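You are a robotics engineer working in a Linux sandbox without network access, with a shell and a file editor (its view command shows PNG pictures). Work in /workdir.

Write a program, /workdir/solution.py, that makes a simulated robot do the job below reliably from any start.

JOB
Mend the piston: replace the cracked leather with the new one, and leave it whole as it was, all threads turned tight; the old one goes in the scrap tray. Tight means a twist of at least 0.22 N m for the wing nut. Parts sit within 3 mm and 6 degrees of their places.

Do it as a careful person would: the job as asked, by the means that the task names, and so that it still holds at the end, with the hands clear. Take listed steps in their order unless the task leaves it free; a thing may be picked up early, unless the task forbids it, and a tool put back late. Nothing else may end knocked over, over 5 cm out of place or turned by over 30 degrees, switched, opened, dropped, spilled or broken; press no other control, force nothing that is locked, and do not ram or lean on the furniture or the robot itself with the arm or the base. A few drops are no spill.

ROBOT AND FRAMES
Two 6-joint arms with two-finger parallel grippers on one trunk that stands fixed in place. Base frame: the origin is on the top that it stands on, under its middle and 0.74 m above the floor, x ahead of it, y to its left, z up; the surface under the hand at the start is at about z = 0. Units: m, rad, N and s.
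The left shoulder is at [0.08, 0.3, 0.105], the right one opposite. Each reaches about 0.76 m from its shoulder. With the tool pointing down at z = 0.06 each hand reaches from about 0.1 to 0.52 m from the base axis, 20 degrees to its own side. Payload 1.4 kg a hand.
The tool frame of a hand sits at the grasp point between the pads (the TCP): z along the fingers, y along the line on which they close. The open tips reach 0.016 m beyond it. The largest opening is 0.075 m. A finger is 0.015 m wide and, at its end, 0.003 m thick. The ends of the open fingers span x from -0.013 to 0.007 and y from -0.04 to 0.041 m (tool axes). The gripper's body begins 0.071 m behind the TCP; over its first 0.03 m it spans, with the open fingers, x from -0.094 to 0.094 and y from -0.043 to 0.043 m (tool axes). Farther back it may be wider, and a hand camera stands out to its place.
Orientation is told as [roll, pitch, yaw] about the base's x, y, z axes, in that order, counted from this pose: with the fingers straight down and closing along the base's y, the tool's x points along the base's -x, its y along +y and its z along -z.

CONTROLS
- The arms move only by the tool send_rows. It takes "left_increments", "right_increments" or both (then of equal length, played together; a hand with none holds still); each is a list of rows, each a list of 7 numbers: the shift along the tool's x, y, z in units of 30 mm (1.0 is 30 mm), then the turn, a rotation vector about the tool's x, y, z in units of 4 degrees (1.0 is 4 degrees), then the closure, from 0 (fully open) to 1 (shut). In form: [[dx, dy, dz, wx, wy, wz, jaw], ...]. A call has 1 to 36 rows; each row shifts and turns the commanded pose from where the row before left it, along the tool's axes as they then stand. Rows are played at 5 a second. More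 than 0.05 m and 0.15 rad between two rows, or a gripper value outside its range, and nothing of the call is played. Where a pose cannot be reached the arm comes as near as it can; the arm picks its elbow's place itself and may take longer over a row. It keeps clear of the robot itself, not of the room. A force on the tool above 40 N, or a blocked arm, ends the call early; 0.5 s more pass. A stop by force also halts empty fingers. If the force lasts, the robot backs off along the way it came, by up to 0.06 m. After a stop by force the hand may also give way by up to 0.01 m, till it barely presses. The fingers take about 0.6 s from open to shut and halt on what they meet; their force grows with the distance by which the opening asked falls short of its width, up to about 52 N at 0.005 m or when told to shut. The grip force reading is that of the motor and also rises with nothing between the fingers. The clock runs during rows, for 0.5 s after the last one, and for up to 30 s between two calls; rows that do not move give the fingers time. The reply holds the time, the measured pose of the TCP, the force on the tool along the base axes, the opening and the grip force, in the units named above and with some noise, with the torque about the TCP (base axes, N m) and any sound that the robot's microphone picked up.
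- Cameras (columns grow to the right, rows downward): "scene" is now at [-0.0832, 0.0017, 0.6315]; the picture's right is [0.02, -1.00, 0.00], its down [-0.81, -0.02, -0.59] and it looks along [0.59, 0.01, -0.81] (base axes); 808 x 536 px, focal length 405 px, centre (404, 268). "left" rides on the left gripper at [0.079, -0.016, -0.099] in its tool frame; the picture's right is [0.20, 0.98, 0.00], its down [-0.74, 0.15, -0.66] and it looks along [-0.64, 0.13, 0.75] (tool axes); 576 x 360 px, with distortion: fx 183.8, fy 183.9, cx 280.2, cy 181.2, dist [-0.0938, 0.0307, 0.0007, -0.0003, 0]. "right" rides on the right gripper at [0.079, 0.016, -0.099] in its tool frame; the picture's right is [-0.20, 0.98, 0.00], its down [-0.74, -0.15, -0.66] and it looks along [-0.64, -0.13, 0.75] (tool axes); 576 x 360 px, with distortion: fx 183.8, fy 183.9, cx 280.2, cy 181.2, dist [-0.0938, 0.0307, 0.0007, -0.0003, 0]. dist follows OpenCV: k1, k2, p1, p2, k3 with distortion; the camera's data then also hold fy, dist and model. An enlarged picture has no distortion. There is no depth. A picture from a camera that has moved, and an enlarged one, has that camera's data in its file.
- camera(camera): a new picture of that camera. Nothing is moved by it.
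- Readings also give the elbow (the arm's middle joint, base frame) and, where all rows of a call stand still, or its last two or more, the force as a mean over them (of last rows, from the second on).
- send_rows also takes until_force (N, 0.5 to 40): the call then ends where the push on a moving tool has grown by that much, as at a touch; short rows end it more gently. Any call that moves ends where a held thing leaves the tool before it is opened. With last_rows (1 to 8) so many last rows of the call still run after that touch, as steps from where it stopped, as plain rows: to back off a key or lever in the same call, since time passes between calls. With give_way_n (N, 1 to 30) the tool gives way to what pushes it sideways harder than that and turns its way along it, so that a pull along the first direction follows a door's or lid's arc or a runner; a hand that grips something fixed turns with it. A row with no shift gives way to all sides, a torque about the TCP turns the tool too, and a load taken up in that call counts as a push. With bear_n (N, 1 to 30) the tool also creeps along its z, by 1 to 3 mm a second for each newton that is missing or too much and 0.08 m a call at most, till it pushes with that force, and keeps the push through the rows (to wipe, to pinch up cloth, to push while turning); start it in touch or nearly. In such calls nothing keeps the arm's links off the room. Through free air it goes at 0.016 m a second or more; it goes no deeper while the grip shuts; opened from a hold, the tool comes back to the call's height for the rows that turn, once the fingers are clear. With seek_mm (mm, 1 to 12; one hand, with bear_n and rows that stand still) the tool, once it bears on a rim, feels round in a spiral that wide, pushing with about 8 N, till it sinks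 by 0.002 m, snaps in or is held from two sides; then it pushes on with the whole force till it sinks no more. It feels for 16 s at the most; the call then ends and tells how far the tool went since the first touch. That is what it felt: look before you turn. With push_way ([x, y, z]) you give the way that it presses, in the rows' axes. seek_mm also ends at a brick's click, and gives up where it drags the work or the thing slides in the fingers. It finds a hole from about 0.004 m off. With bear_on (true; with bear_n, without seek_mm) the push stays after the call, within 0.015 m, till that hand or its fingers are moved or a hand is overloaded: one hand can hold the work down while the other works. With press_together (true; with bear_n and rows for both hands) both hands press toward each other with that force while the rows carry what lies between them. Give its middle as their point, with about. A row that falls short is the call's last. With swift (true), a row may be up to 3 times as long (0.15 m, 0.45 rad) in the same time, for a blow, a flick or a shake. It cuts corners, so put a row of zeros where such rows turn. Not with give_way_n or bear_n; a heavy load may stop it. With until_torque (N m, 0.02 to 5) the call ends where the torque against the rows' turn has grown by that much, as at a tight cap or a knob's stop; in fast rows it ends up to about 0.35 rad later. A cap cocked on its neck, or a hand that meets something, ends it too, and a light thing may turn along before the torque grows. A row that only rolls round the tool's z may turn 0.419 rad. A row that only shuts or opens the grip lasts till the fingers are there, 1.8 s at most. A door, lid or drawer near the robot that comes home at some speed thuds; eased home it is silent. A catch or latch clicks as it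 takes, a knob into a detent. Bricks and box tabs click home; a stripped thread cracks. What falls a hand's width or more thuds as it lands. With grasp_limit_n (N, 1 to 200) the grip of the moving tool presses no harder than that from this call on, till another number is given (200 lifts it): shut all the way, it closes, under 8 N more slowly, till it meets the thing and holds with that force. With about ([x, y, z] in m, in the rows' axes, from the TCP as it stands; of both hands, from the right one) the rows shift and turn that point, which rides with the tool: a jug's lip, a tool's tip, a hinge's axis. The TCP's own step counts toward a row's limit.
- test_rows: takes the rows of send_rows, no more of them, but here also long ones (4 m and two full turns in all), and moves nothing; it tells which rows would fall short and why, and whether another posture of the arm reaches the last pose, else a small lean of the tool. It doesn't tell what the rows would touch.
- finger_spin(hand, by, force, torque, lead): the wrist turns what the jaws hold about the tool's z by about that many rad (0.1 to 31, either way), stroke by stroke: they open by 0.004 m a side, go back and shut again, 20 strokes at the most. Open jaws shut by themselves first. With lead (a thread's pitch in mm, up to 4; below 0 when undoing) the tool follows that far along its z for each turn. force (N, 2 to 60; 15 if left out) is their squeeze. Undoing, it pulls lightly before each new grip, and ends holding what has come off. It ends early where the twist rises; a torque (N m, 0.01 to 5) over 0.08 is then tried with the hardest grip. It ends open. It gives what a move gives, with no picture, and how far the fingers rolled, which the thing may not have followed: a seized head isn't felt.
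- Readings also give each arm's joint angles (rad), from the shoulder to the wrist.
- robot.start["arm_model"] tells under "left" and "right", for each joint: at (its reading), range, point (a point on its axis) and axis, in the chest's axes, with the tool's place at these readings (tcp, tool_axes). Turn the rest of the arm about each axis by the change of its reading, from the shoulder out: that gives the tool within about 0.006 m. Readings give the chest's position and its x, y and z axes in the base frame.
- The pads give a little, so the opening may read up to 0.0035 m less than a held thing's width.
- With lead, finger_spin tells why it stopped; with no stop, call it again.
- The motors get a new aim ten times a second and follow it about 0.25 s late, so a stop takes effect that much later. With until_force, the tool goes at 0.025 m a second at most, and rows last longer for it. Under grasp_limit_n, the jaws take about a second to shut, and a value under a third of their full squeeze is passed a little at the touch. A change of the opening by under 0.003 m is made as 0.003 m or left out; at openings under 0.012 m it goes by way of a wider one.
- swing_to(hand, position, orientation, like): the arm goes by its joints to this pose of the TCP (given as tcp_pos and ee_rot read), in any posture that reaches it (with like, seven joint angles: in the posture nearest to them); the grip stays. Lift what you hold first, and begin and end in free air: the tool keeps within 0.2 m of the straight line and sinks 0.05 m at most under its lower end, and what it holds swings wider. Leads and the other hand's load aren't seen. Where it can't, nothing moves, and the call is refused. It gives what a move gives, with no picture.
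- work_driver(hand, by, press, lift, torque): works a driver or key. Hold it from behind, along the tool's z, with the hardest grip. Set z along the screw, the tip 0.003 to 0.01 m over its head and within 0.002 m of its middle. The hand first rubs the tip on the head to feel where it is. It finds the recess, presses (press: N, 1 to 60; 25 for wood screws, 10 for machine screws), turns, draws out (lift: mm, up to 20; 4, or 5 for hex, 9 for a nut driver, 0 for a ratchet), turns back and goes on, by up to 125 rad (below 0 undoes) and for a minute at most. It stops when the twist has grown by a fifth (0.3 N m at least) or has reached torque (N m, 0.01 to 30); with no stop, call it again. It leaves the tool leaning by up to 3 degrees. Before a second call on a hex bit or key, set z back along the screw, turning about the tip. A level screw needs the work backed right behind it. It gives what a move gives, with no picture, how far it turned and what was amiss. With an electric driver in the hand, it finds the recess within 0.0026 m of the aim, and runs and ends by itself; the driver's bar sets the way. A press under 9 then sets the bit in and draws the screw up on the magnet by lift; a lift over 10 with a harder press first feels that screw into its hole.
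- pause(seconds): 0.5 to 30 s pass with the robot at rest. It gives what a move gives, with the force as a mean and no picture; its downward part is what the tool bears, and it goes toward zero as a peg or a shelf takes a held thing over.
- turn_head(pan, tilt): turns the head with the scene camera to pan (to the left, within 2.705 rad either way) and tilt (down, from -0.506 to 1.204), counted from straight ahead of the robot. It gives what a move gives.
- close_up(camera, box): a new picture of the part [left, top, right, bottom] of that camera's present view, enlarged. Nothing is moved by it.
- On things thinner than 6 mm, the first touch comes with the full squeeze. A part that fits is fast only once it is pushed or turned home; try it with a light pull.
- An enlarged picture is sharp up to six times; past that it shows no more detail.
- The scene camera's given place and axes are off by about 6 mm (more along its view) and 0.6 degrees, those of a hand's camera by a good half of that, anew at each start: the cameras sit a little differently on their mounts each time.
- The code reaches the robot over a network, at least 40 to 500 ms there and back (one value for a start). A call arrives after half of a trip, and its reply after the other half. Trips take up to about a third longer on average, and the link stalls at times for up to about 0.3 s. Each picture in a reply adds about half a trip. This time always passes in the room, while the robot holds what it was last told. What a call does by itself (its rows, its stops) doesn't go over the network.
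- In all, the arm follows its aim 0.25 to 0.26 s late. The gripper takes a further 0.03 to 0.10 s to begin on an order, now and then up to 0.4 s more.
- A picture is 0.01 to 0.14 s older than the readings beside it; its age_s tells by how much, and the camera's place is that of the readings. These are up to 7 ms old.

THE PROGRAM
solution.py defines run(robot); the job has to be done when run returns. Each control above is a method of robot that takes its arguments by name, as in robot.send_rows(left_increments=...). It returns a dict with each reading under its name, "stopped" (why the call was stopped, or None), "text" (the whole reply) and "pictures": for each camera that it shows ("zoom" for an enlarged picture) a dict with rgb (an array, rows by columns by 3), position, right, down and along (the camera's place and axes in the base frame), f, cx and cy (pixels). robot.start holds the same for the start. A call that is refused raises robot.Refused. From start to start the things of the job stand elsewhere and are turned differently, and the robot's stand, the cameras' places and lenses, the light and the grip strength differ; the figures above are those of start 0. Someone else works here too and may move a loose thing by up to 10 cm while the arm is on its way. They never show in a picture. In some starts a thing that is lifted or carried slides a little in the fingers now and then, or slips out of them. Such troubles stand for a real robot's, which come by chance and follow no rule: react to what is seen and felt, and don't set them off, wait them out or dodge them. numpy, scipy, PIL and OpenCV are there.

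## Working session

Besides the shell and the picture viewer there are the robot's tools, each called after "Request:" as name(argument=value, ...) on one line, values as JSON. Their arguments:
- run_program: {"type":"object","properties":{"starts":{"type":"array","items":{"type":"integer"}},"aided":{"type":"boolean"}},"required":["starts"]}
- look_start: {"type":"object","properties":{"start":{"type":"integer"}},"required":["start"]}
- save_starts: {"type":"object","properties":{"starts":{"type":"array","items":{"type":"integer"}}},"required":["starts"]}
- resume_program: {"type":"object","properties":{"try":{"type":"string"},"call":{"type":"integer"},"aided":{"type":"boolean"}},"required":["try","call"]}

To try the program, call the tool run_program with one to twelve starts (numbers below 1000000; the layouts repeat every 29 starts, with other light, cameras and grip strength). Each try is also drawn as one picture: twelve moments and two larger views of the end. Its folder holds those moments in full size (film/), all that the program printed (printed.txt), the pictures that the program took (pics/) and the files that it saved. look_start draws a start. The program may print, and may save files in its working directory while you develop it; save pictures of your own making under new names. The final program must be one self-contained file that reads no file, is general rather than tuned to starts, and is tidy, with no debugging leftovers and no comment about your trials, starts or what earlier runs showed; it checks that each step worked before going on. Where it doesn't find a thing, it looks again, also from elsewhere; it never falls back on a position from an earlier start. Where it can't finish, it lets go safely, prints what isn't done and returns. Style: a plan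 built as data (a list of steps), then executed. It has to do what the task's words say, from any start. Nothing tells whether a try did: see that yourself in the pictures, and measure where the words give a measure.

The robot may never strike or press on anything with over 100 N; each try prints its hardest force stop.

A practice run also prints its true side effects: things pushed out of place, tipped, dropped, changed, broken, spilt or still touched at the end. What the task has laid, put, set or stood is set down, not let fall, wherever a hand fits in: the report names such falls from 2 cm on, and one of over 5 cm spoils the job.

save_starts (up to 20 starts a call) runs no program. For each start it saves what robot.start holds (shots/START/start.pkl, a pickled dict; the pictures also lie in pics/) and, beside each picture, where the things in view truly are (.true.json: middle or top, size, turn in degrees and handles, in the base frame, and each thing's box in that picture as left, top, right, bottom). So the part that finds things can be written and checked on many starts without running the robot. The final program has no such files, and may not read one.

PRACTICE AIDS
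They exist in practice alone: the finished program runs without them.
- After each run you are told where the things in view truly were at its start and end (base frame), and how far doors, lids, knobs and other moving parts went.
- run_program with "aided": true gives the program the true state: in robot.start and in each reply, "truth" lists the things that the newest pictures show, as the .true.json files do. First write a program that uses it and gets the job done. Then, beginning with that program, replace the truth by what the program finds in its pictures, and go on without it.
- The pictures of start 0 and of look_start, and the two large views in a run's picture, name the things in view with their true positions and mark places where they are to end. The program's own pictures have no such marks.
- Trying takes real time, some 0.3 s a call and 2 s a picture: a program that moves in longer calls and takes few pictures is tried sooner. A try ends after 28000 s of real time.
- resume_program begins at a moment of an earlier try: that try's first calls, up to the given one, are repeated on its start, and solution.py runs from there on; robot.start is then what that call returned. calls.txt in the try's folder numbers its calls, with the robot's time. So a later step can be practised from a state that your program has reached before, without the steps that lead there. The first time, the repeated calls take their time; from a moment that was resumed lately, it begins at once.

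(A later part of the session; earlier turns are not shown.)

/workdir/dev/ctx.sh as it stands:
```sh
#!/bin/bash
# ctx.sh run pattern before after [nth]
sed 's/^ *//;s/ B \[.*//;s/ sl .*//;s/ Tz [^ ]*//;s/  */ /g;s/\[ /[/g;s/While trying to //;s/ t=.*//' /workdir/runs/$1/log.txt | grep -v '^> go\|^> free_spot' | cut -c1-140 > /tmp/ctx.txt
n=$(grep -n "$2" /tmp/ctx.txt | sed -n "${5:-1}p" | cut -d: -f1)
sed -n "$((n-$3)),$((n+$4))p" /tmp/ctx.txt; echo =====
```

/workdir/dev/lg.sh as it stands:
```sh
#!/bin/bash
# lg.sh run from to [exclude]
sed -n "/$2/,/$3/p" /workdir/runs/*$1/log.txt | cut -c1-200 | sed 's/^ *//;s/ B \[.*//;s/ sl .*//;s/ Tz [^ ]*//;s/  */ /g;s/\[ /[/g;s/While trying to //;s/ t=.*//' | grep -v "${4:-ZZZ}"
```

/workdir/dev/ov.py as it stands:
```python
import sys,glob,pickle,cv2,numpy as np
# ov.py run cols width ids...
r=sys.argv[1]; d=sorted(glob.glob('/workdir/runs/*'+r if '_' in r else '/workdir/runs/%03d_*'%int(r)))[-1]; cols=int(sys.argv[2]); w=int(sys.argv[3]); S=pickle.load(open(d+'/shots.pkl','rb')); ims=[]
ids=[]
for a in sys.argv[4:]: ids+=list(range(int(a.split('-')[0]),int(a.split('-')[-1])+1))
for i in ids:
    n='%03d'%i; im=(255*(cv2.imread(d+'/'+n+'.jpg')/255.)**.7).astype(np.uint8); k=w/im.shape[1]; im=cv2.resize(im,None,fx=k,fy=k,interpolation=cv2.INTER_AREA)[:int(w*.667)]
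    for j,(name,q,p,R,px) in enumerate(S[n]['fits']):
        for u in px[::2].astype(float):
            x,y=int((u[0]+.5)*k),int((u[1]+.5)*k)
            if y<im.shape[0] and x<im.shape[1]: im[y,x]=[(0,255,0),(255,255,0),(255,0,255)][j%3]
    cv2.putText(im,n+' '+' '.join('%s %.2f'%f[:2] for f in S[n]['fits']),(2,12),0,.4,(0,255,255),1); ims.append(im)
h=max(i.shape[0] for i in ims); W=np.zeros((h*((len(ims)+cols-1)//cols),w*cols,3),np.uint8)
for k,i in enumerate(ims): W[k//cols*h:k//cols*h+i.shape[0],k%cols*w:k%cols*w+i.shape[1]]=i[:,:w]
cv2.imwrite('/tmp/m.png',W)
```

Request:
run_program(starts=[88,90,92,94,96,99,101,105,108,110])

```text
start 88: the program ran to its end; ended at 581 s after 273 calls; force stops 0; side effects: none; picture: runs/030_start88/film.png
truly, at the start (base frame, m): new leather middle [0.393, 0.1, 0.008], turned 24.0 degrees; brass valve seat middle [0.29, 0.15, 0.084], turned -90.0 degrees; red valve disc middle [0.29, 0.15, 0.104], turned -90.0 degrees; iron valve weight middle [0.29, 0.15, 0.119], turned -90.0 degrees; steel collar middle [0.29, 0.15, 0.136], turned -90.0 degrees; wing nut middle [0.29, 0.15, 0.154], turned -90.0 degrees; cracked leather middle [0.29, 0.15, 0.073], turned -90.0 degrees; scrap top [0.37, -0.1, 0.004], turned -90.0 degrees; piston leaflet middle [0.56, 0.275, 0.133], turned -89.0 degrees; scrap tray middle [0.37, -0.1, 0.012], turned -90.0 degrees; seedling pot middle [0.65, -0.44, 0.043], turned 0.0 degrees
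truly, at the end (base frame, m): new leather middle [0.393, 0.1, 0.008], turned 24.0 degrees; brass valve seat middle [0.24, 0.399, 0.015], turned 20.0 degrees; red valve disc middle [0.244, 0.008, 0.005], turned -70.0 degrees; iron valve weight middle [0.357, 0.28, 0.011], turned -60.0 degrees; steel collar middle [0.262, 0.3, 0.006], turned -11.0 degrees; wing nut middle [0.163, 0.112, 0.012], turned 72.0 degrees; cracked leather middle [0.159, -0.064, 0.008], turned -175.0 degrees; scrap top [0.37, -0.1, 0.004], turned -90.0 degrees; piston leaflet middle [0.56, 0.275, 0.133], turned -89.0 degrees; scrap tray middle [0.37, -0.1, 0.012], turned -90.0 degrees; seedling pot middle [0.65, -0.44, 0.043], turned 0.0 degrees
While trying to pull the cracked leather off the valve seat: the valve seat in the cracked leather is not seen in the hand.
While trying to pull the cracked leather off the valve seat: the valve seat in the cracked leather is not seen in the hand.
While trying to pull the cracked leather off the valve seat: the valve seat in the cracked leather is not seen in the hand.
While trying to pull the cracked leather off the valve seat: the valve seat in the cracked leather is not seen in the hand.
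While trying to pull the cracked leather off the valve seat: the valve seat in the cracked leather is not seen in the hand.
While trying to pull the cracked leather off the valve seat: the valve seat in the cracked leather is not seen in the hand.
Not done: pull the cracked leather off the valve seat; set the valve seat aside; put the cracked leather in the scrap tray; fit the new leather; fit the valve seat; fit the valve disc; fit the valve weight; fit the collar; start the wing nut on its thread; turn the wing nut tight; take the hands clear.

start 90: the program ran to its end; ended at 1196 s after 701 calls; force stops 0; side effects: none; picture: runs/030_start90/film.png
truly, at the start (base frame, m): new leather middle [0.155, 0.144, 0.008], turned 155.0 degrees; brass valve seat middle [0.29, 0.15, 0.084], turned -90.0 degrees; red valve disc middle [0.29, 0.15, 0.104], turned -90.0 degrees; iron valve weight middle [0.29, 0.15, 0.119], turned -90.0 degrees; steel collar middle [0.29, 0.15, 0.136], turned -90.0 degrees; wing nut middle [0.29, 0.15, 0.154], turned -90.0 degrees; cracked leather middle [0.29, 0.15, 0.073], turned -90.0 degrees; scrap top [0.293, -0.107, 0.004], turned 172.0 degrees; piston leaflet middle [0.564, 0.289, 0.133], turned -83.0 degrees; scrap tray middle [0.293, -0.107, 0.012], turned 172.0 degrees; seedling pot middle [0.65, -0.44, 0.043], turned 0.0 degrees
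truly, at the end (base frame, m): new leather middle [0.29, 0.151, 0.074], turned -152.0 degrees; brass valve seat middle [0.29, 0.151, 0.085], turned -91.0 degrees; red valve disc middle [0.29, 0.15, 0.104], turned -90.0 degrees; iron valve weight middle [0.291, 0.15, 0.119], turned 0.0 degrees; steel collar middle [0.291, 0.149, 0.136], turned -89.0 degrees; wing nut middle [0.29, 0.15, 0.154], turned -103.0 degrees; cracked leather middle [0.318, -0.111, 0.012], turned 25.0 degrees; scrap top [0.285, -0.105, 0.004], turned 171.0 degrees; piston leaflet middle [0.564, 0.289, 0.133], turned -83.0 degrees; scrap tray middle [0.285, -0.105, 0.012], turned 171.0 degrees; seedling pot middle [0.65, -0.44, 0.043], turned 0.0 degrees
The piston is mended.

start 92: the program ran to its end; ended at 1199 s after 695 calls; force stops 0; side effects: none; picture: runs/030_start92/film.png
truly, at the start (base frame, m): new leather middle [0.255, 0.073, 0.008], turned 143.0 degrees; brass valve seat middle [0.29, -0.05, 0.084], turned -90.0 degrees; red valve disc middle [0.29, -0.05, 0.104], turned -90.0 degrees; iron valve weight middle [0.29, -0.05, 0.119], turned -90.0 degrees; steel collar middle [0.29, -0.05, 0.136], turned -90.0 degrees; wing nut middle [0.29, -0.05, 0.154], turned -90.0 degrees; cracked leather middle [0.29, -0.05, 0.073], turned -90.0 degrees; scrap top [0.25, -0.314, 0.004], turned -135.0 degrees; scrap tray middle [0.25, -0.314, 0.012], turned -135.0 degrees; piston leaflet middle [0.559, -0.028, 0.133], turned -84.0 degrees; seedling pot middle [0.65, -0.64, 0.043], turned 0.0 degrees
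truly, at the end (base frame, m): new leather middle [0.291, -0.05, 0.074], turned 171.0 degrees; brass valve seat middle [0.29, -0.05, 0.085], turned -91.0 degrees; red valve disc middle [0.291, -0.05, 0.104], turned -91.0 degrees; iron valve weight middle [0.291, -0.05, 0.119], turned -97.0 degrees; steel collar middle [0.29, -0.05, 0.136], turned -92.0 degrees; wing nut middle [0.29, -0.05, 0.154], turned -26.0 degrees; cracked leather middle [0.248, -0.316, 0.012], turned 67.0 degrees; scrap top [0.25, -0.314, 0.004], turned -135.0 degrees; scrap tray middle [0.25, -0.314, 0.012], turned -135.0 degrees
The piston is mended.

start 94: the program ran to its end; ended at 1324 s after 697 calls; force stops 0; side effects: none; picture: runs/030_start94/film.png
truly, at the start (base frame, m): new leather middle [0.19, 0.122, 0.008], turned 153.0 degrees; brass valve seat middle [0.29, 0.15, 0.084], turned -90.0 degrees; red valve disc middle [0.29, 0.15, 0.104], turned -90.0 degrees; iron valve weight middle [0.29, 0.15, 0.119], turned -90.0 degrees; steel collar middle [0.29, 0.15, 0.136], turned -90.0 degrees; wing nut middle [0.29, 0.15, 0.154], turned -90.0 degrees; cracked leather middle [0.29, 0.15, 0.073], turned -90.0 degrees; scrap top [0.298, -0.054, 0.004], turned -7.0 degrees; piston leaflet middle [0.539, 0.209, 0.133], turned -89.0 degrees; scrap tray middle [0.298, -0.054, 0.012], turned -7.0 degrees; seedling pot middle [0.65, -0.44, 0.043], turned 0.0 degrees
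truly, at the end (base frame, m): new leather middle [0.289, 0.149, 0.074], turned 85.0 degrees; brass valve seat middle [0.291, 0.15, 0.085], turned -90.0 degrees; red valve disc middle [0.291, 0.15, 0.104], turned -75.0 degrees; iron valve weight middle [0.291, 0.15, 0.119], turned -90.0 degrees; steel collar middle [0.291, 0.15, 0.136], turned -90.0 degrees; wing nut middle [0.29, 0.15, 0.154], turned -108.0 degrees; cracked leather middle [0.3, -0.05, 0.012], turned 20.0 degrees; scrap top [0.298, -0.054, 0.004], turned -7.0 degrees; piston leaflet middle [0.539, 0.209, 0.133], turned -89.0 degrees; scrap tray middle [0.298, -0.054, 0.012], turned -7.0 degrees; seedling pot middle [0.65, -0.44, 0.043], turned 0.0 degrees
While trying to pull the cracked leather off the valve seat: the cracked leather slipped from the fingers.
The piston is mended.

start 96: the program ran to its end; ended at 1268 s after 751 calls; force stops 0; side effects: none; picture: runs/030_start96/film.png
truly, at the start (base frame, m): new leather middle [0.353, 0.078, 0.008], turned 41.0 degrees; brass valve seat middle [0.29, 0.15, 0.084], turned -90.0 degrees; red valve disc middle [0.29, 0.15, 0.104], turned -90.0 degrees; iron valve weight middle [0.29, 0.15, 0.119], turned -90.0 degrees; steel collar middle [0.29, 0.15, 0.136], turned -90.0 degrees; wing nut middle [0.29, 0.15, 0.154], turned -90.0 degrees; cracked leather middle [0.29, 0.15, 0.073], turned -90.0 degrees; scrap top [0.37, -0.1, 0.004], turned -90.0 degrees; piston leaflet middle [0.57, 0.152, 0.133], turned -91.0 degrees; scrap tray middle [0.37, -0.1, 0.012], turned -90.0 degrees; seedling pot middle [0.65, -0.44, 0.043], turned 0.0 degrees
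truly, at the end (base frame, m): new leather middle [0.29, 0.149, 0.074], turned 119.0 degrees; brass valve seat middle [0.29, 0.149, 0.085], turned 24.0 degrees; red valve disc middle [0.29, 0.149, 0.104], turned -47.0 degrees; iron valve weight middle [0.29, 0.149, 0.119], turned -92.0 degrees; steel collar middle [0.29, 0.149, 0.136], turned -46.0 degrees; wing nut middle [0.29, 0.15, 0.154], turned -101.0 degrees; cracked leather middle [0.388, -0.094, 0.012], turned 95.0 degrees; scrap top [0.371, -0.087, 0.004], turned -90.0 degrees; scrap tray middle [0.371, -0.087, 0.012], turned -90.0 degrees; piston leaflet middle [0.57, 0.152, 0.133], turned -91.0 degrees; seedling pot middle [0.65, -0.44, 0.043], turned 0.0 degrees
While trying to fit the valve seat: stopped in row 6 (left hand): the held thing left the tool; the commanded pose is now the measured one.
While trying to start the wing nut on its thread: the wing nut slipped from the fingers.
The piston is mended.

start 99: the program ran to its end; ended at 1386 s after 711 calls; force stops 0; side effects: none; picture: runs/030_start99/film.png
truly, at the start (base frame, m): new leather middle [0.148, 0.178, 0.008], turned -135.0 degrees; brass valve seat middle [0.29, 0.15, 0.084], turned -90.0 degrees; red valve disc middle [0.29, 0.15, 0.104], turned -90.0 degrees; iron valve weight middle [0.29, 0.15, 0.119], turned -90.0 degrees; steel collar middle [0.29, 0.15, 0.136], turned -90.0 degrees; wing nut middle [0.29, 0.15, 0.154], turned -90.0 degrees; cracked leather middle [0.29, 0.15, 0.073], turned -90.0 degrees; scrap top [0.37, -0.1, 0.004], turned -90.0 degrees; piston leaflet middle [0.575, 0.16, 0.133], turned -92.0 degrees; scrap tray middle [0.37, -0.1, 0.012], turned -90.0 degrees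; seedling pot middle [0.65, -0.44, 0.043], turned 0.0 degrees
truly, at the end (base frame, m): new leather middle [0.291, 0.15, 0.074], turned -81.0 degrees; brass valve seat middle [0.29, 0.15, 0.085], turned -90.0 degrees; red valve disc middle [0.29, 0.149, 0.104], turned -89.0 degrees; iron valve weight middle [0.29, 0.149, 0.119], turned -90.0 degrees; steel collar middle [0.289, 0.15, 0.136], turned -90.0 degrees; wing nut middle [0.29, 0.15, 0.154], turned -104.0 degrees; cracked leather middle [0.373, -0.101, 0.012], turned 139.0 degrees; scrap top [0.37, -0.1, 0.004], turned -90.0 degrees; scrap tray middle [0.37, -0.1, 0.012], turned -90.0 degrees; piston leaflet middle [0.575, 0.16, 0.133], turned -92.0 degrees; seedling pot middle [0.65, -0.44, 0.043], turned 0.0 degrees
While trying to pull the cracked leather off the valve seat: the cracked leather slipped from the fingers.
The piston is mended.

start 101: the program ran to its end; ended at 1208 s after 719 calls; force stops 0; side effects: none; picture: runs/030_start101/film.png
truly, at the start (base frame, m): new leather middle [0.132, 0.185, 0.008], turned 47.0 degrees; brass valve seat middle [0.29, 0.15, 0.084], turned -90.0 degrees; red valve disc middle [0.29, 0.15, 0.104], turned -90.0 degrees; iron valve weight middle [0.29, 0.15, 0.119], turned -90.0 degrees; steel collar middle [0.29, 0.15, 0.136], turned -90.0 degrees; wing nut middle [0.29, 0.15, 0.154], turned -90.0 degrees; cracked leather middle [0.29, 0.15, 0.073], turned -90.0 degrees; scrap top [0.228, -0.113, 0.004], turned 69.0 degrees; piston leaflet middle [0.586, 0.305, 0.133], turned -100.0 degrees; scrap tray middle [0.228, -0.113, 0.012], turned 69.0 degrees; seedling pot middle [0.65, -0.44, 0.043], turned 0.0 degrees
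truly, at the end (base frame, m): new leather middle [0.291, 0.15, 0.074], turned 91.0 degrees; brass valve seat middle [0.291, 0.15, 0.085], turned -90.0 degrees; red valve disc middle [0.291, 0.15, 0.104], turned 1.0 degrees; iron valve weight middle [0.291, 0.15, 0.119], turned -87.0 degrees; steel collar middle [0.291, 0.15, 0.136], turned -2.0 degrees; wing nut middle [0.29, 0.15, 0.154], turned -107.0 degrees; cracked leather middle [0.234, -0.115, 0.012], turned 28.0 degrees; scrap top [0.228, -0.118, 0.004], turned 69.0 degrees; scrap tray middle [0.228, -0.118, 0.012], turned 69.0 degrees; piston leaflet middle [0.586, 0.305, 0.133], turned -100.0 degrees; seedling pot middle [0.65, -0.44, 0.043], turned 0.0 degrees
While trying to set the collar aside: the collar slipped from the fingers.
While trying to fit the valve weight: the valve weight is not where it was expected.
The piston is mended.

start 105: the program ran to its end; ended at 1324 s after 733 calls; force stops 0; side effects: none; picture: runs/030_start105/film.png
truly, at the start (base frame, m): new leather middle [0.102, 0.046, 0.008], turned -42.0 degrees; brass valve seat middle [0.29, 0.15, 0.084], turned -90.0 degrees; red valve disc middle [0.29, 0.15, 0.104], turned -90.0 degrees; iron valve weight middle [0.29, 0.15, 0.119], turned -90.0 degrees; steel collar middle [0.29, 0.15, 0.136], turned -90.0 degrees; wing nut middle [0.29, 0.15, 0.154], turned -90.0 degrees; cracked leather middle [0.29, 0.15, 0.073], turned -90.0 degrees; scrap top [0.37, -0.1, 0.004], turned -90.0 degrees; piston leaflet middle [0.497, 0.32, 0.133], turned -100.0 degrees; scrap tray middle [0.37, -0.1, 0.012], turned -90.0 degrees; seedling pot middle [0.65, -0.44, 0.043], turned 0.0 degrees
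truly, at the end (base frame, m): new leather middle [0.291, 0.15, 0.074], turned 90.0 degrees; brass valve seat middle [0.29, 0.15, 0.085], turned -42.0 degrees; red valve disc middle [0.291, 0.15, 0.104], turned -90.0 degrees; iron valve weight middle [0.291, 0.15, 0.119], turned 0.0 degrees; steel collar middle [0.291, 0.15, 0.136], turned -90.0 degrees; wing nut middle [0.29, 0.15, 0.154], turned -105.0 degrees; cracked leather middle [0.377, -0.095, 0.012], turned 174.0 degrees; scrap top [0.371, -0.1, 0.004], turned -90.0 degrees; piston leaflet middle [0.497, 0.32, 0.133], turned -100.0 degrees; scrap tray middle [0.371, -0.1, 0.012], turned -90.0 degrees; seedling pot middle [0.65, -0.44, 0.043], turned 0.0 degrees
While trying to fit the valve seat: the valve seat slipped from the fingers.
The piston is mended.

start 108: the program ran to its end; ended at 810 s after 412 calls; force stops 0; side effects: none; picture: runs/030_start108/film.png
truly, at the start (base frame, m): new leather middle [0.337, 0.26, 0.008], turned -95.0 degrees; brass valve seat middle [0.29, 0.15, 0.084], turned -90.0 degrees; red valve disc middle [0.29, 0.15, 0.104], turned -90.0 degrees; iron valve weight middle [0.29, 0.15, 0.119], turned -90.0 degrees; steel collar middle [0.29, 0.15, 0.136], turned -90.0 degrees; wing nut middle [0.29, 0.15, 0.154], turned -90.0 degrees; cracked leather middle [0.29, 0.15, 0.073], turned -90.0 degrees; scrap top [0.37, -0.1, 0.004], turned -90.0 degrees; piston leaflet middle [0.526, 0.266, 0.133], turned -94.0 degrees; scrap tray middle [0.37, -0.1, 0.012], turned -90.0 degrees; seedling pot middle [0.65, -0.44, 0.043], turned 0.0 degrees
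truly, at the end (base frame, m): new leather middle [0.29, 0.15, 0.074], turned -138.0 degrees; brass valve seat middle [0.29, 0.15, 0.085], turned -90.0 degrees; red valve disc middle [0.387, 0.37, 0.005], turned -95.0 degrees; iron valve weight middle [0.219, 0.431, 0.011], turned 30.0 degrees; steel collar middle [0.258, 0.339, 0.006], turned -2.0 degrees; wing nut middle [0.185, 0.069, 0.012], turned 161.0 degrees; cracked leather middle [0.374, -0.102, 0.012], turned 46.0 degrees; scrap top [0.37, -0.1, 0.004], turned -90.0 degrees; piston leaflet middle [0.526, 0.266, 0.133], turned -94.0 degrees; scrap tray middle [0.37, -0.1, 0.012], turned -90.0 degrees; seedling pot middle [0.65, -0.44, 0.043], turned 0.0 degrees
While trying to fit the valve disc: the valve disc is not seen in the hand.
While trying to fit the valve disc: the valve disc is not seen in the hand.
While trying to fit the valve disc: the valve disc is not seen in the hand.
While trying to fit the valve disc: the valve disc is not seen in the hand.
While trying to fit the valve disc: the valve disc is not seen in the hand.
While trying to fit the valve disc: the valve disc is not seen in the hand.
Not done: fit the valve disc; fit the valve weight; fit the collar; start the wing nut on its thread; turn the wing nut tight; take the hands clear.

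start 110: the program ran to its end; ended at 1463 s after 690 calls; force stops 0; side effects: none; picture: runs/030_start110/film.png
truly, at the start (base frame, m): new leather middle [0.145, -0.003, 0.008], turned 90.0 degrees; brass valve seat middle [0.29, 0.15, 0.084], turned -90.0 degrees; red valve disc middle [0.29, 0.15, 0.104], turned -90.0 degrees; iron valve weight middle [0.29, 0.15, 0.119], turned -90.0 degrees; steel collar middle [0.29, 0.15, 0.136], turned -90.0 degrees; wing nut middle [0.29, 0.15, 0.154], turned -90.0 degrees; cracked leather middle [0.29, 0.15, 0.073], turned -90.0 degrees; scrap top [0.37, -0.1, 0.004], turned -90.0 degrees; piston leaflet middle [0.475, 0.319, 0.133], turned -100.0 degrees; scrap tray middle [0.37, -0.1, 0.012], turned -90.0 degrees; seedling pot middle [0.65, -0.44, 0.043], turned 0.0 degrees
truly, at the end (base frame, m): new leather middle [0.291, 0.15, 0.073], turned 125.0 degrees; brass valve seat middle [0.29, 0.15, 0.084], turned -88.0 degrees; red valve disc middle [0.29, 0.15, 0.104], turned -75.0 degrees; iron valve weight middle [0.291, 0.15, 0.119], turned -92.0 degrees; steel collar middle [0.29, 0.151, 0.136], turned -75.0 degrees; wing nut middle [0.29, 0.15, 0.154], turned -111.0 degrees; cracked leather middle [0.37, -0.101, 0.012], turned 21.0 degrees; scrap top [0.371, -0.1, 0.004], turned -90.0 degrees; piston leaflet middle [0.475, 0.319, 0.133], turned -100.0 degrees; scrap tray middle [0.371, -0.1, 0.012], turned -90.0 degrees; seedling pot middle [0.65, -0.44, 0.043], turned 0.0 degrees
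While trying to pull the cracked leather off the valve seat: the cracked leather slipped from the fingers.
The piston is mended.
```

```bash
cd /workdir/dev; ./ctx.sh 030_start88 "not seen in the hand" 22 12; ./ctx.sh 030_start108 "not seen in the hand" 16 12
```

```text
see 060 pair 0.75 at [295.4 144.2 186.5] d [-0.3 -0. 0.1] ax [0.2 -0.1]
see 060 seat 0.68 at [295.8 144.1 189.3] d [0.2 0. -0.1] ax [0. -0.1]
> meeting
< meeting (P[280 -120 140],0,-0.7854)
mv l 30 P[277 -88 140] err [1.9 -0.7 9. ] 2.1 F [-0.7 0.6 0.1] gap 46.9
see 061 pair 0.76 at [280.9 -122.1 147. ] d [-1.1 2.4 -1.4] ax [-0. -0.]
see 061 seat 0.69 at [281.4 -119.4 146.9] d [-0.5 2.5 -1.6] ax [-0.2 -0. ]
mv r 15 P[278 -194 152] err [0.3 -0.1 -1.7] 0.4 F [0.5 -1.9 1. ] gap 74.9
see 062 pair 0.53 at [284.8 -123.8 145.8] d [3.9 1.4 -1.7] ax [1.1 0.1]
mv r 10 P[281 -148 149] err [-0.4 -0.2 2.3] 0.6 F [1.2 -1.4 -0.7] gap 74.9
see 063 pair 0.33 at [283.4 -123.2 145.3] d [-1.4 0.5 0.6] ax [-1.8 0.1]
mv r 5 P[282 -126 149] err [-1. 0. 0.6] 0.5 F [0.7 -0.9 0.1] gap 74.9
see 064 pair 0.34 at [283.2 -121.8 142.5] d [-1.7 3.2 2.1] ax [-0. -1.6]
mv r 1 P[282 -126 149] err [-0.8 0.8 -1.9] 0.3 F [-1.6 -0.6 -0.4] gap 74.9
shut gap 55.3 15.2
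TEXT stopped in row 5 (right hand): the held thing left the tool; the commanded pose is now the measured one
mv r 2 P[282 -134 149] err [0.3 -0. -2.8] 1.3 F [-0.8 1.7 -2. ] gap 50.0
shut gap 29.7 7.1
mv r 9 P[281 -161 150] err [0.3 -0.1 0.7] 0.8 F [-0.9 2.2 -1.4] gap 30.1
see 065 pair 0.21 at [289.7 -120.8 139.7] d [4.6 0.4 -0.5] ax [-4. -0.5]
see 065 seat 0.38 at [296.1 -115.4 140.8] d [11.1 -0.7 1.7] ax [-14.3 2.2]
mv r 4 P[280 -196 151] err [0.1 -1.9 0.5] 0.8 F [-0.2 -0.5 -0.9] gap 30.1
!!! pull the cracked leather off the valve seat: the valve seat in the cracked leather is not seen in the hand.
> recover
> strip
> meeting
< meeting (P[280 -120 140],0,-0.7854)
mv r 15 P[250 -389 160] err [-1.8 -1.2 2.7] 0.5 F [0.4 0.3 -1.2] gap 30.1
mv l 3 P[278 -86 142] err [-0.6 1.4 0.3] 0.2 F [2. -1.5 -2.9] gap 46.5
see 066 pair 0.22 at [283.3 -117.6 140.2] d [3.8 0.1 0.9] ax [-4.8 0.1]
see 066 seat 0.38 at [290.6 -113.8 141. ] d [11.1 -0.7 1.8] ax [-14.4 2.3]
!!! pull the cracked leather off the valve seat: the valve seat in the cracked leather is not seen in the hand.
> recover
> strip
> meeting
=====
FOOT [1.3 -5.6 161.4]
mv l 2 P[298 147 169] err [0.1 -4.5 4.3] 1.5 F [0.2 -0.9 3.1] gap 42.3
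see 118 disc 0.48 at [288.1 146.1 170.1] d [-4.3 1.8 3.3] ax [-0.1 0.2]
see 118 rod3 0.83 at [289.5 146.4 159. ] d [-0.1 -0.7 0.1] ax [-0. -0.1]
FOOT [-3.1 0.6 164.2]
mv l 11 P[304 141 152] err [3. 2.1 -4.4] 1.0 F [0.2 1.3 0.7] gap 42.1
mv l 3 P[303 141 145] err [3.6 0.8 -2.7] 0.7 F [1.7 -0.2 1.2] gap 42.1
see 119 disc 0.48 at [293.1 153.3 138.7] d [-4.1 5.3 -1.4] ax [0.1 0.6]
see 119 rod3 0.78 at [287.5 145.5 158.8] d [-2. -0.9 -0.2] ax [0.1 0.2]
FOOT [2.7 9.1 133.1]
mv l 5 P[304 132 124] err [4.8 1.6 -2.1] 1.2 F [1.5 1. 1.5] gap 42.1
see 120 disc 0.47 at [302.8 140.6 122.9] d [10.9 0.5 3.1] ax [-2.9 -2.2]
see 120 rod3 0.81 at [286.4 145.6 158.1] d [-1.1 0.1 -0.6] ax [0.2 0. ]
FOOT [12.8 -3.3 117.1]
mv l 6 P[296 136 99] err [15.2 -6. 5.8] 3.7 F [1.7 -1.2 3.5] gap 42.1
see 121 disc 0.43 at [303.1 139.2 108.7] d [0.1 0.7 1.8] ax [-2.6 -0. ]
!!! fit the valve disc: the valve disc is not seen in the hand.
> recover
mv l 12 P[308 133 196] err [-0. 0.7 -5.6] 1.0 F [-1.6 0.8 -2.5] gap 42.1
> fit valve disc
> align -0.5969
mv l 3 P[293 138 185] err [1.5 1.8 -5. ] 1.1 F [1.3 -1.2 1.4] gap 42.1
see 122 disc 0.39 at [292.2 143.8 176. ] d [6.6 -0.3 -7.5] ax [1. -0.1]
!!! fit the valve disc: the valve disc is not seen in the hand.
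> recover
mv l 3 P[294 140 197] err [-0.1 0.5 -3. ] 0.4 F [-1.5 0.7 -1.4] gap 42.1
> fit valve disc
> align -0.5969
mv l 3 P[293 138 185] err [0.8 0. -1. ] 0.3 F [0.4 -0.7 0.8] gap 42.1
=====
```

```bash
cd /workdir/dev; for s in 94 99 110; do ./ctx.sh 030_start$s "cracked leather slipped" 10 0; done; for s in 90 92 96 101 105 108; do echo $s; ./lg.sh 030_start$s '> meeting' 'set_aside valve seat' | sed -n '/shut/,$p' | grep -o "shut gap.*\|gap [0-9.]*$" | sed 's/gap //' | tr '\n' ','; echo; done; pgrep -f fake.py; wc -l /tmp/fm.txt /tmp/fs.txt /tmp/fsf.txt
```

```text
see 063 pair 0.54 at [266.9 -119.8 152.4] d [-0. -1.2 1. ] ax [-0.3 -0.3]
mv r 1 P[264 -122 155] err [-0.3 0.3 -0.6] 0.3 F [-1.8 0.8 -0.9] gap 75.0
shut gap 55.0 14.2
TEXT stopped in row 4 (right hand): the held thing left the tool; the commanded pose is now the measured one
mv r 2 P[265 -130 155] err [-0.3 -0. -1.5] 0.5 F [-0.1 1.3 0.5] gap 50.3
mv r 2 P[265 -133 155] err [-0.2 0.1 -1.7] 0.8 F [-2. 1.4 -0.7] gap 49.8
shut gap 48.2 6.4
TEXT heard: thud stopped in row 9 (right hand): the held thing left the tool; the commanded pose is now the measured one
see 064 pair 0.49 at [276.7 -122.2 139.8] d [-0.4 3.3 -0.3] ax [-0.1 -0.6]
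see 064 seat 0.88 at [276.5 -119.1 139.9] d [-0.5 3.2 -0.2] ax [-0.1 -0.6]
!!! pull the cracked leather off the valve seat: the cracked leather slipped from the fingers.
=====
see 064 pair 0.53 at [285.5 -123.6 141. ] d [0.4 -0.9 0.6] ax [0.2 -0.3]
mv r 1 P[283 -126 144] err [-0.8 0.4 -0.4] 0.2 F [2.1 -1.6 0.4] gap 75.0
shut gap 55.0 13.5
TEXT stopped in row 4 (right hand): the held thing left the tool; the commanded pose is now the measured one
mv r 2 P[283 -134 144] err [-1.1 1.7 -1.8] 0.7 F [-1.9 2.1 -2.3] gap 50.0
mv r 3 P[283 -137 144] err [-0.7 1.7 -3.3] 0.8 F [-2.4 2.1 -1. ] gap 49.8
shut gap 48.5 5.2
TEXT heard: thud stopped in row 10 (right hand): the held thing left the tool; the commanded pose is now the measured one
see 065 pair 0.53 at [279.2 -124.1 132.7] d [0.4 7.3 -0.3] ax [-0.5 -1.2]
see 065 seat 0.91 at [279.1 -121. 132.7] d [0.3 7.2 -0.3] ax [-0.4 -1.2]
!!! pull the cracked leather off the valve seat: the cracked leather slipped from the fingers.
=====
shut gap 55.3 14.3
mv r 3 P[288 -133 144] err [-0.2 -0.1 -0.4] 0.7 F [-1.7 2.2 -0.5] gap 50.5
mv r 2 P[288 -136 144] err [-1.3 1.3 -0.6] 0.5 F [-0.6 2.1 -1.2] gap 50.5
mv r 3 P[288 -139 144] err [-1.8 2.3 -0.4] 0.7 F [-2.3 2.1 -1.1] gap 50.3
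TEXT stopped in row 2 (right hand): the held thing left the tool; the commanded pose is now the measured one
TEXT stopped in row 1 (right hand): the held thing left the tool; the commanded pose is now the measured one
shut gap 47.8 2.9
mv r 8 P[289 -163 144] err [-0.1 0.9 -1.4] 0.4 F [-2.1 1. 1.1] gap 10.4
see 065 pair 0.55 at [288.4 -124.9 133.2] d [1.2 0.2 -0.1] ax [-1.6 -0.1]
see 065 seat 0.69 at [288.3 -121.9 133.2] d [1.2 0.2 -0.1] ax [-1.6 -0.1]
!!! pull the cracked leather off the valve seat: the cracked leather slipped from the fingers.
=====
90
shut 52.9 17.3,50.3,shut 44.0 6.1,11.1,
92
shut 54.4 13.9,49.7,shut 49.3 8.9,31.8,31.7,
96
shut 55.1 15.8,49.9,49.9,shut 48.7 6.1,33.9,33.9,
101
shut 55.5 16.0,47.4,49.0,48.7,shut 48.4 5.8,31.9,31.9,
105
shut 51.3 0.1,49.5,48.3,48.3,shut 45.3 7.2,0.0,
108
shut 48.4 1.8,49.8,49.7,shut 46.3 7.0,33.5,33.6,
   29 /tmp/fm.txt
   29 /tmp/fs.txt
   58 /tmp/fsf.txt
  116 total
```

```bash
cd /workdir/dev; python3 ov.py 030_start88 3 420 061 063 064 065 066 067 >/dev/null; cp /tmp/m.png /tmp/m1.png; ./lg.sh 030_start108 '> fit valve disc' 'not seen in' '^> go' | head -34 | cut -c1-120; python3 ov.py 030_start108 4 320 108 109 110 111 112 113 114 115 116 118 120 122 >/dev/null
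```

```text
> fit valve disc
> pick_up left valve disc .
mv l 18 P[242 -38 70] err [2.4 0.4 2.6] 0.2 F [-0.1 0.8 0.6] gap 67.8
see 106 disc 0.74 at [243.1 -40. 7.2] d [-1.3 1.2 -0.1] ax [-1.6 0. ]
mv l 5 P[240 -37 38] err [1. 0.7 0.5] 0.3 F [0.2 0.8 0.4] gap 67.8
see 107 disc 0.68 at [241.2 -39.7 7.9] d [-1.9 -0.3 0.8] ax [-0.3 0.1]
mv l 3 P[239 -37 25] err [-0.1 -0.4 1.1] 0.2 F [0.7 0.4 0.7] gap 67.8
see 108 disc 0.69 at [240.3 -39.3 7.9] d [-0.9 0.2 0.1] ax [-0.1 0. ]
shut gap 42.3 8.7
mv l 7 P[238 -37 61] err [-0.1 1.6 -3.8] 0.9 F [-0.2 1.3 -1.4] gap 42.3
see 109 disc 0.73 at [242.9 -38.5 38.3] d [2.4 1.4 -0.9] ax [0.9 -0.1]
> align -0.5839
mv l 18 P[287 147 206] err [-3.6 1.7 -3.3] 1.2 F [0.1 -0.7 0.5] gap 42.3
see 110 disc 0.87 at [289.2 146.5 183.3] d [3.5 0.6 -2.3] ax [0.2 0.1]
see 110 rod3 0.81 at [292.2 145.6 158.6] d [1.1 0.1 -0.3] ax [0.3 -0.1]
FOOT [-4.3 1.4 178.8]
> enter -0.5839
> touch_down -0.5839 0 0.009 0.002
mv l 5 P[288 147 180] err [2. -0.7 0.7] 0.5 F [1.7 -1. 1.5] gap 42.3
see 111 disc 0.90 at [296.2 144. 161.5] d [2.3 0.4 -1.9] ax [0. 0.2]
see 111 rod3 0.81 at [290.7 146.4 158.7] d [-1.5 0.7 0.1] ax [0. -0.]
FOOT [3.2 -1.3 156.4]
mv l 1 P[287 147 180] err [1.3 -0.3 -0. ] 0.3 F [0. -1. 1.] gap 42.3
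see 112 disc 0.89 at [294.5 144.9 161.1] d [2.7 0.4 -1.7] ax [0.1 -0.2]
see 112 rod3 0.81 at [290.7 146.3 158.8] d [-0. -0.1 0.1] ax [0. 0.1]
FOOT [1.5 -0.2 156.1]
mv l 1 P[287 147 180] err [0.5 -0. -0.1] 0.3 F [1.3 -0.6 1. ] gap 42.3
see 113 disc 0.87 at [293.3 145.7 160.5] d [2.1 0.7 -2.3] ax [0.1 0.3]
see 113 rod3 0.80 at [290.6 146.4 158.6] d [-0.1 0.1 -0.2] ax [0. 0.]
FOOT [0.3 0.4 155.7]
mv l 7 P[287 147 167] err [-1.3 -1.5 7.5] 1.3 F [1.1 -0.6 4.8] gap 42.3
mv l 22 P[288 147 167] err [-1.8 -0.6 0.6] 0.5 F [1.4 -0.7 1.8] gap 42.3
mv l 4 P[288 146 160] err [-1.3 0.7 7.2] 0.8 F [0. 0.3 4.3] gap 42.1
mv l 3 P[286 147 180] err [0.1 0.3 -2.9] 0.1 F [-1.5 1.1 -2.2] gap 42.1
```

View /tmp/m1.png

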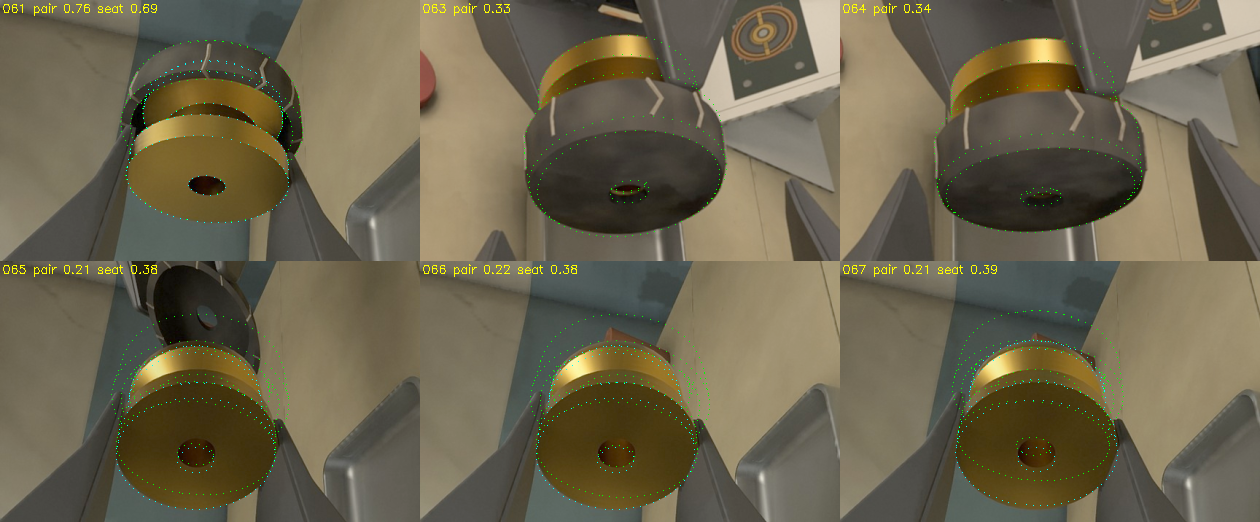

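View /tmp/m.png

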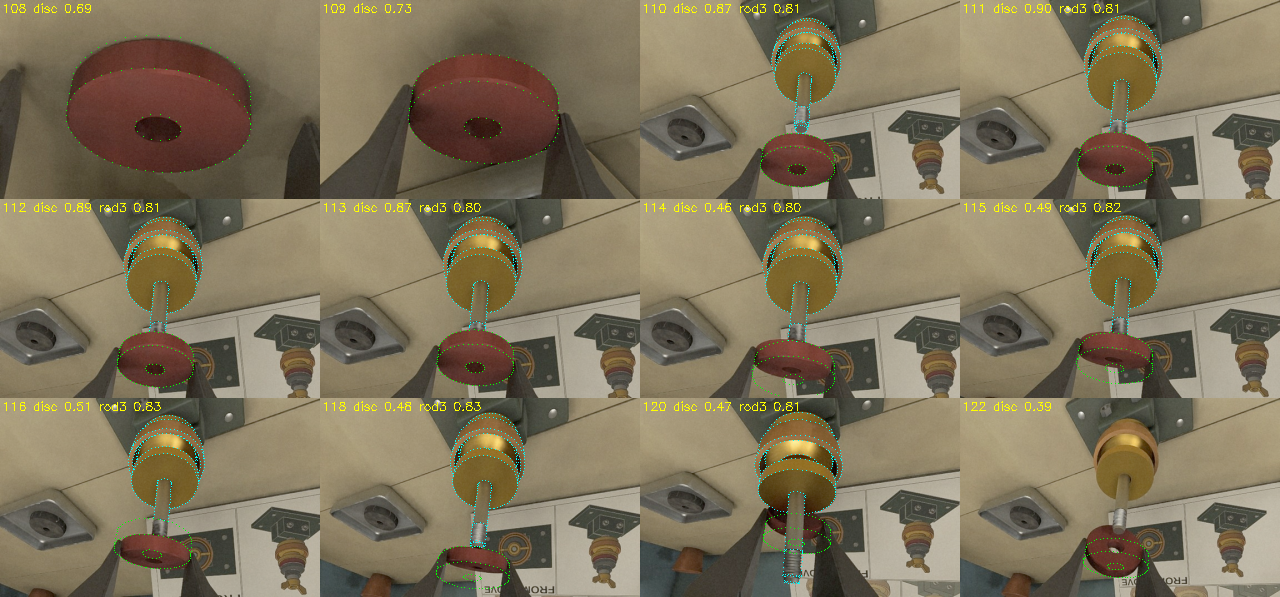

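```bash
cd /workdir/dev; cat resume.py; echo ------; cat x1.py | head -40; echo -----; sed -n '/def strip/,/def scrap/p' bak/c/c6_job.py | tail -26; grep -n "PULL\|SQUASH =" bak/c/c3_parts.py | cut -c1-170; for s in 32 35 46 47 50 55; do echo -n "$s: "; ./lg.sh 027_start$s '> meeting' 'set_aside valve seat' | sed -n '/shut/,$p' | grep -o "shut gap.*\|gap [0-9.]*$\|left the tool" | sed 's/gap //' | tr '\n' ','; echo; done
```

```text
def resumed(robot):
    st=dict(robot.pause(seconds=.5)); st['arm_model']={'left': {'at': [0.00855, 0.43197, 0.00017, 1.31388, 1.41424, 1.56434, 0.0096], 'range': [[-2.58309, 3.01942], [-1.53589, 2.05949], [0.0, 0.0], [0.03491, 3.05433], [-1.53589, 1.53589], [0.03491, 3.10669], [-2.05949, 2.05949]], 'point': [[0.06, 0.3, -0.0409], [0.08, 0.2998, 0.0], [0.08, 0.2998, 0.0], [0.1905, 0.2989, 0.2398], [0.4422, 0.2967, 0.2562], [0.4803, 0.2964, 0.1815], [0.4402, 0.2965, 0.1469]], 'axis': [[0.0, 0.0, -1.0], [0.0085, 1.0, 0.0], [0.0, 0.0, 0.0], [0.0085, 1.0, 0.0], [0.0085, 1.0, 0.0], [0.9998, -0.0085, -0.0185], [0.0186, 0.0063, 0.9998]], 'slides': [False, False, False, False, False, False, False], 'tcp': [0.3938, 0.2957, 0.0167], 'tool_axes': [[-0.9998, -0.001, 0.0186], [-0.0011, 1.0, -0.0062], [-0.0186, -0.0063, -0.9998]]}, 'right': {'at': [0.00768, 0.44436, 0.0, 1.28491, 1.42855, 1.56382, 0.01414], 'range': [[-2.58309, 3.01942], [-1.53589, 2.05949], [0.0, 0.0], [0.03491, 3.05433], [-1.53589, 1.53589], [0.03491, 3.10669], [-2.05949, 2.05949]], 'point': [[0.06, -0.3, -0.0409], [0.08, -0.2998, 0.0], [0.08, -0.2998, 0.0], [0.1935, -0.2989, 0.2384], [0.4449, -0.297, 0.259], [0.4832, -0.2967, 0.1844], [0.4431, -0.2968, 0.1497]], 'axis': [[0.0, 0.0, 1.0], [-0.0077, 1.0, 0.0], [0.0, 0.0, 0.0], [-0.0077, 1.0, 0.0], [-0.0077, 1.0, 0.0], [-0.9998, -0.0077,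 0.0162], [-0.0163, 0.0069, -0.9998]], 'slides': [False, False, False, False, False, False, False], 'tcp': [0.397, -0.2956, 0.0195], 'tool_axes': [[-0.9998, 0.0064, 0.0163], [0.0065, 1.0, 0.0068], [-0.0163, 0.0069, -0.9998]]}}
    st['pictures']={c:robot.camera(camera=c)['pictures'][c] for c in ('left','right','scene')}
    robot.start=st
def sync(a,pose):
    r=a.robot.swing_to(hand=a.side,position=[float(v) for v in pose.p],orientation=[float(v) for v in Rotation.from_matrix(pose.R@TOOL_DOWN).as_euler('xyz')])
    a.read(r); a.command=pose; show(a,'sync',pose)
------
def run(robot):
    resumed(robot); job=Job(robot); a=job.arms[1]; a.closure=1-.053/.075; a.adrift=True; a.resync()
    def rep(w):
        log(w,'gap %.1f'%(a.gap*1e3),a.reply['right_gripper_force']); a.zoom(a.pose(np.array([[0,0,.01]])),.045)
    rep('start')
    for g in (.047,.041):
        a.closure=1-g/.075; a.play([a.command]*3); rep(g)
    for f in (3,5):
        a.closure=1; a.play([a.command]*2,grasp_limit_n=f); rep(f); a.play([a.command]*5); rep(f)
    job.retire(a); rep('retired')
    job.go(a,Pose((.3,-.3,.05),hand_axes(0,25*DEG))); rep('low')
    for f in (8,15,30):
        a.closure=1; a.play([a.command]*8,grasp_limit_n=f); rep(f)
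    a.open(.064); rep('open'); pickle.dump(SHOTS,open('shots.pkl','wb'))
-----
        def facing(back):
            return gripping(OLD.flipped(pose).raised(back), OLD.grip, take)

        helper.open(OLD.grip.opening)
        self.go(helper, facing(0.07))
        try:
            for back, reach in ((0.022, 0.035), (0, 0.008), (0, 0.005)):
                pose = self.see(helper, PAIR, pose, reach)
                helper.move(facing(back), free=True)
            for squeeze in (0, 0.002, 0.003):
                self.seize(helper, OLD, pose, replace(PULL, shut=PULL.shut - squeeze))
                for back in (0.006, 0.014, 0.024):
                    with suppress(Stopped):
                        helper.move(facing(back), step=0.002)
                self.see_held(holder)
                if not self.joined:
                    self.hints[OLD] = pose.p
                    return helper.shut(OLD.grip)
                helper.open()
                pose = self.see(helper, PAIR, pose, 0.008)
                helper.move(facing(0))
            raise Trouble("the cracked leather does not come off the seat")
        finally:
            helper.move(facing(0.07), step=0.01)

    def scrap(self):
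70:PULL = replace(OLD.grip, width=0.052, give=0.006, shut=0.05, force=15)     # on the leather, not on the seat in it
32: shut 55.9 9.7,left the tool,left the tool,48.6,48.6,shut 32.7 7.6,32.7,
35: shut 49.9 9.4,48.6,51.1,51.1,shut 11.3 33.8,11.7,
46: shut 48.6 2.4,48.4,48.4,48.4,shut 31.9 7.7,31.9,
47: shut 55.9 9.1,50.4,left the tool,left the tool,left the tool,left the tool,shut 50.2 6.8,32.3,
50: shut 54.9 12.8,left the tool,left the tool,48.9,51.0,shut 9.3 29.1,11.7,
55: shut 55.4 14.1,left the tool,left the tool,49.6,49.6,shut 33.6 6.5,33.6,
```

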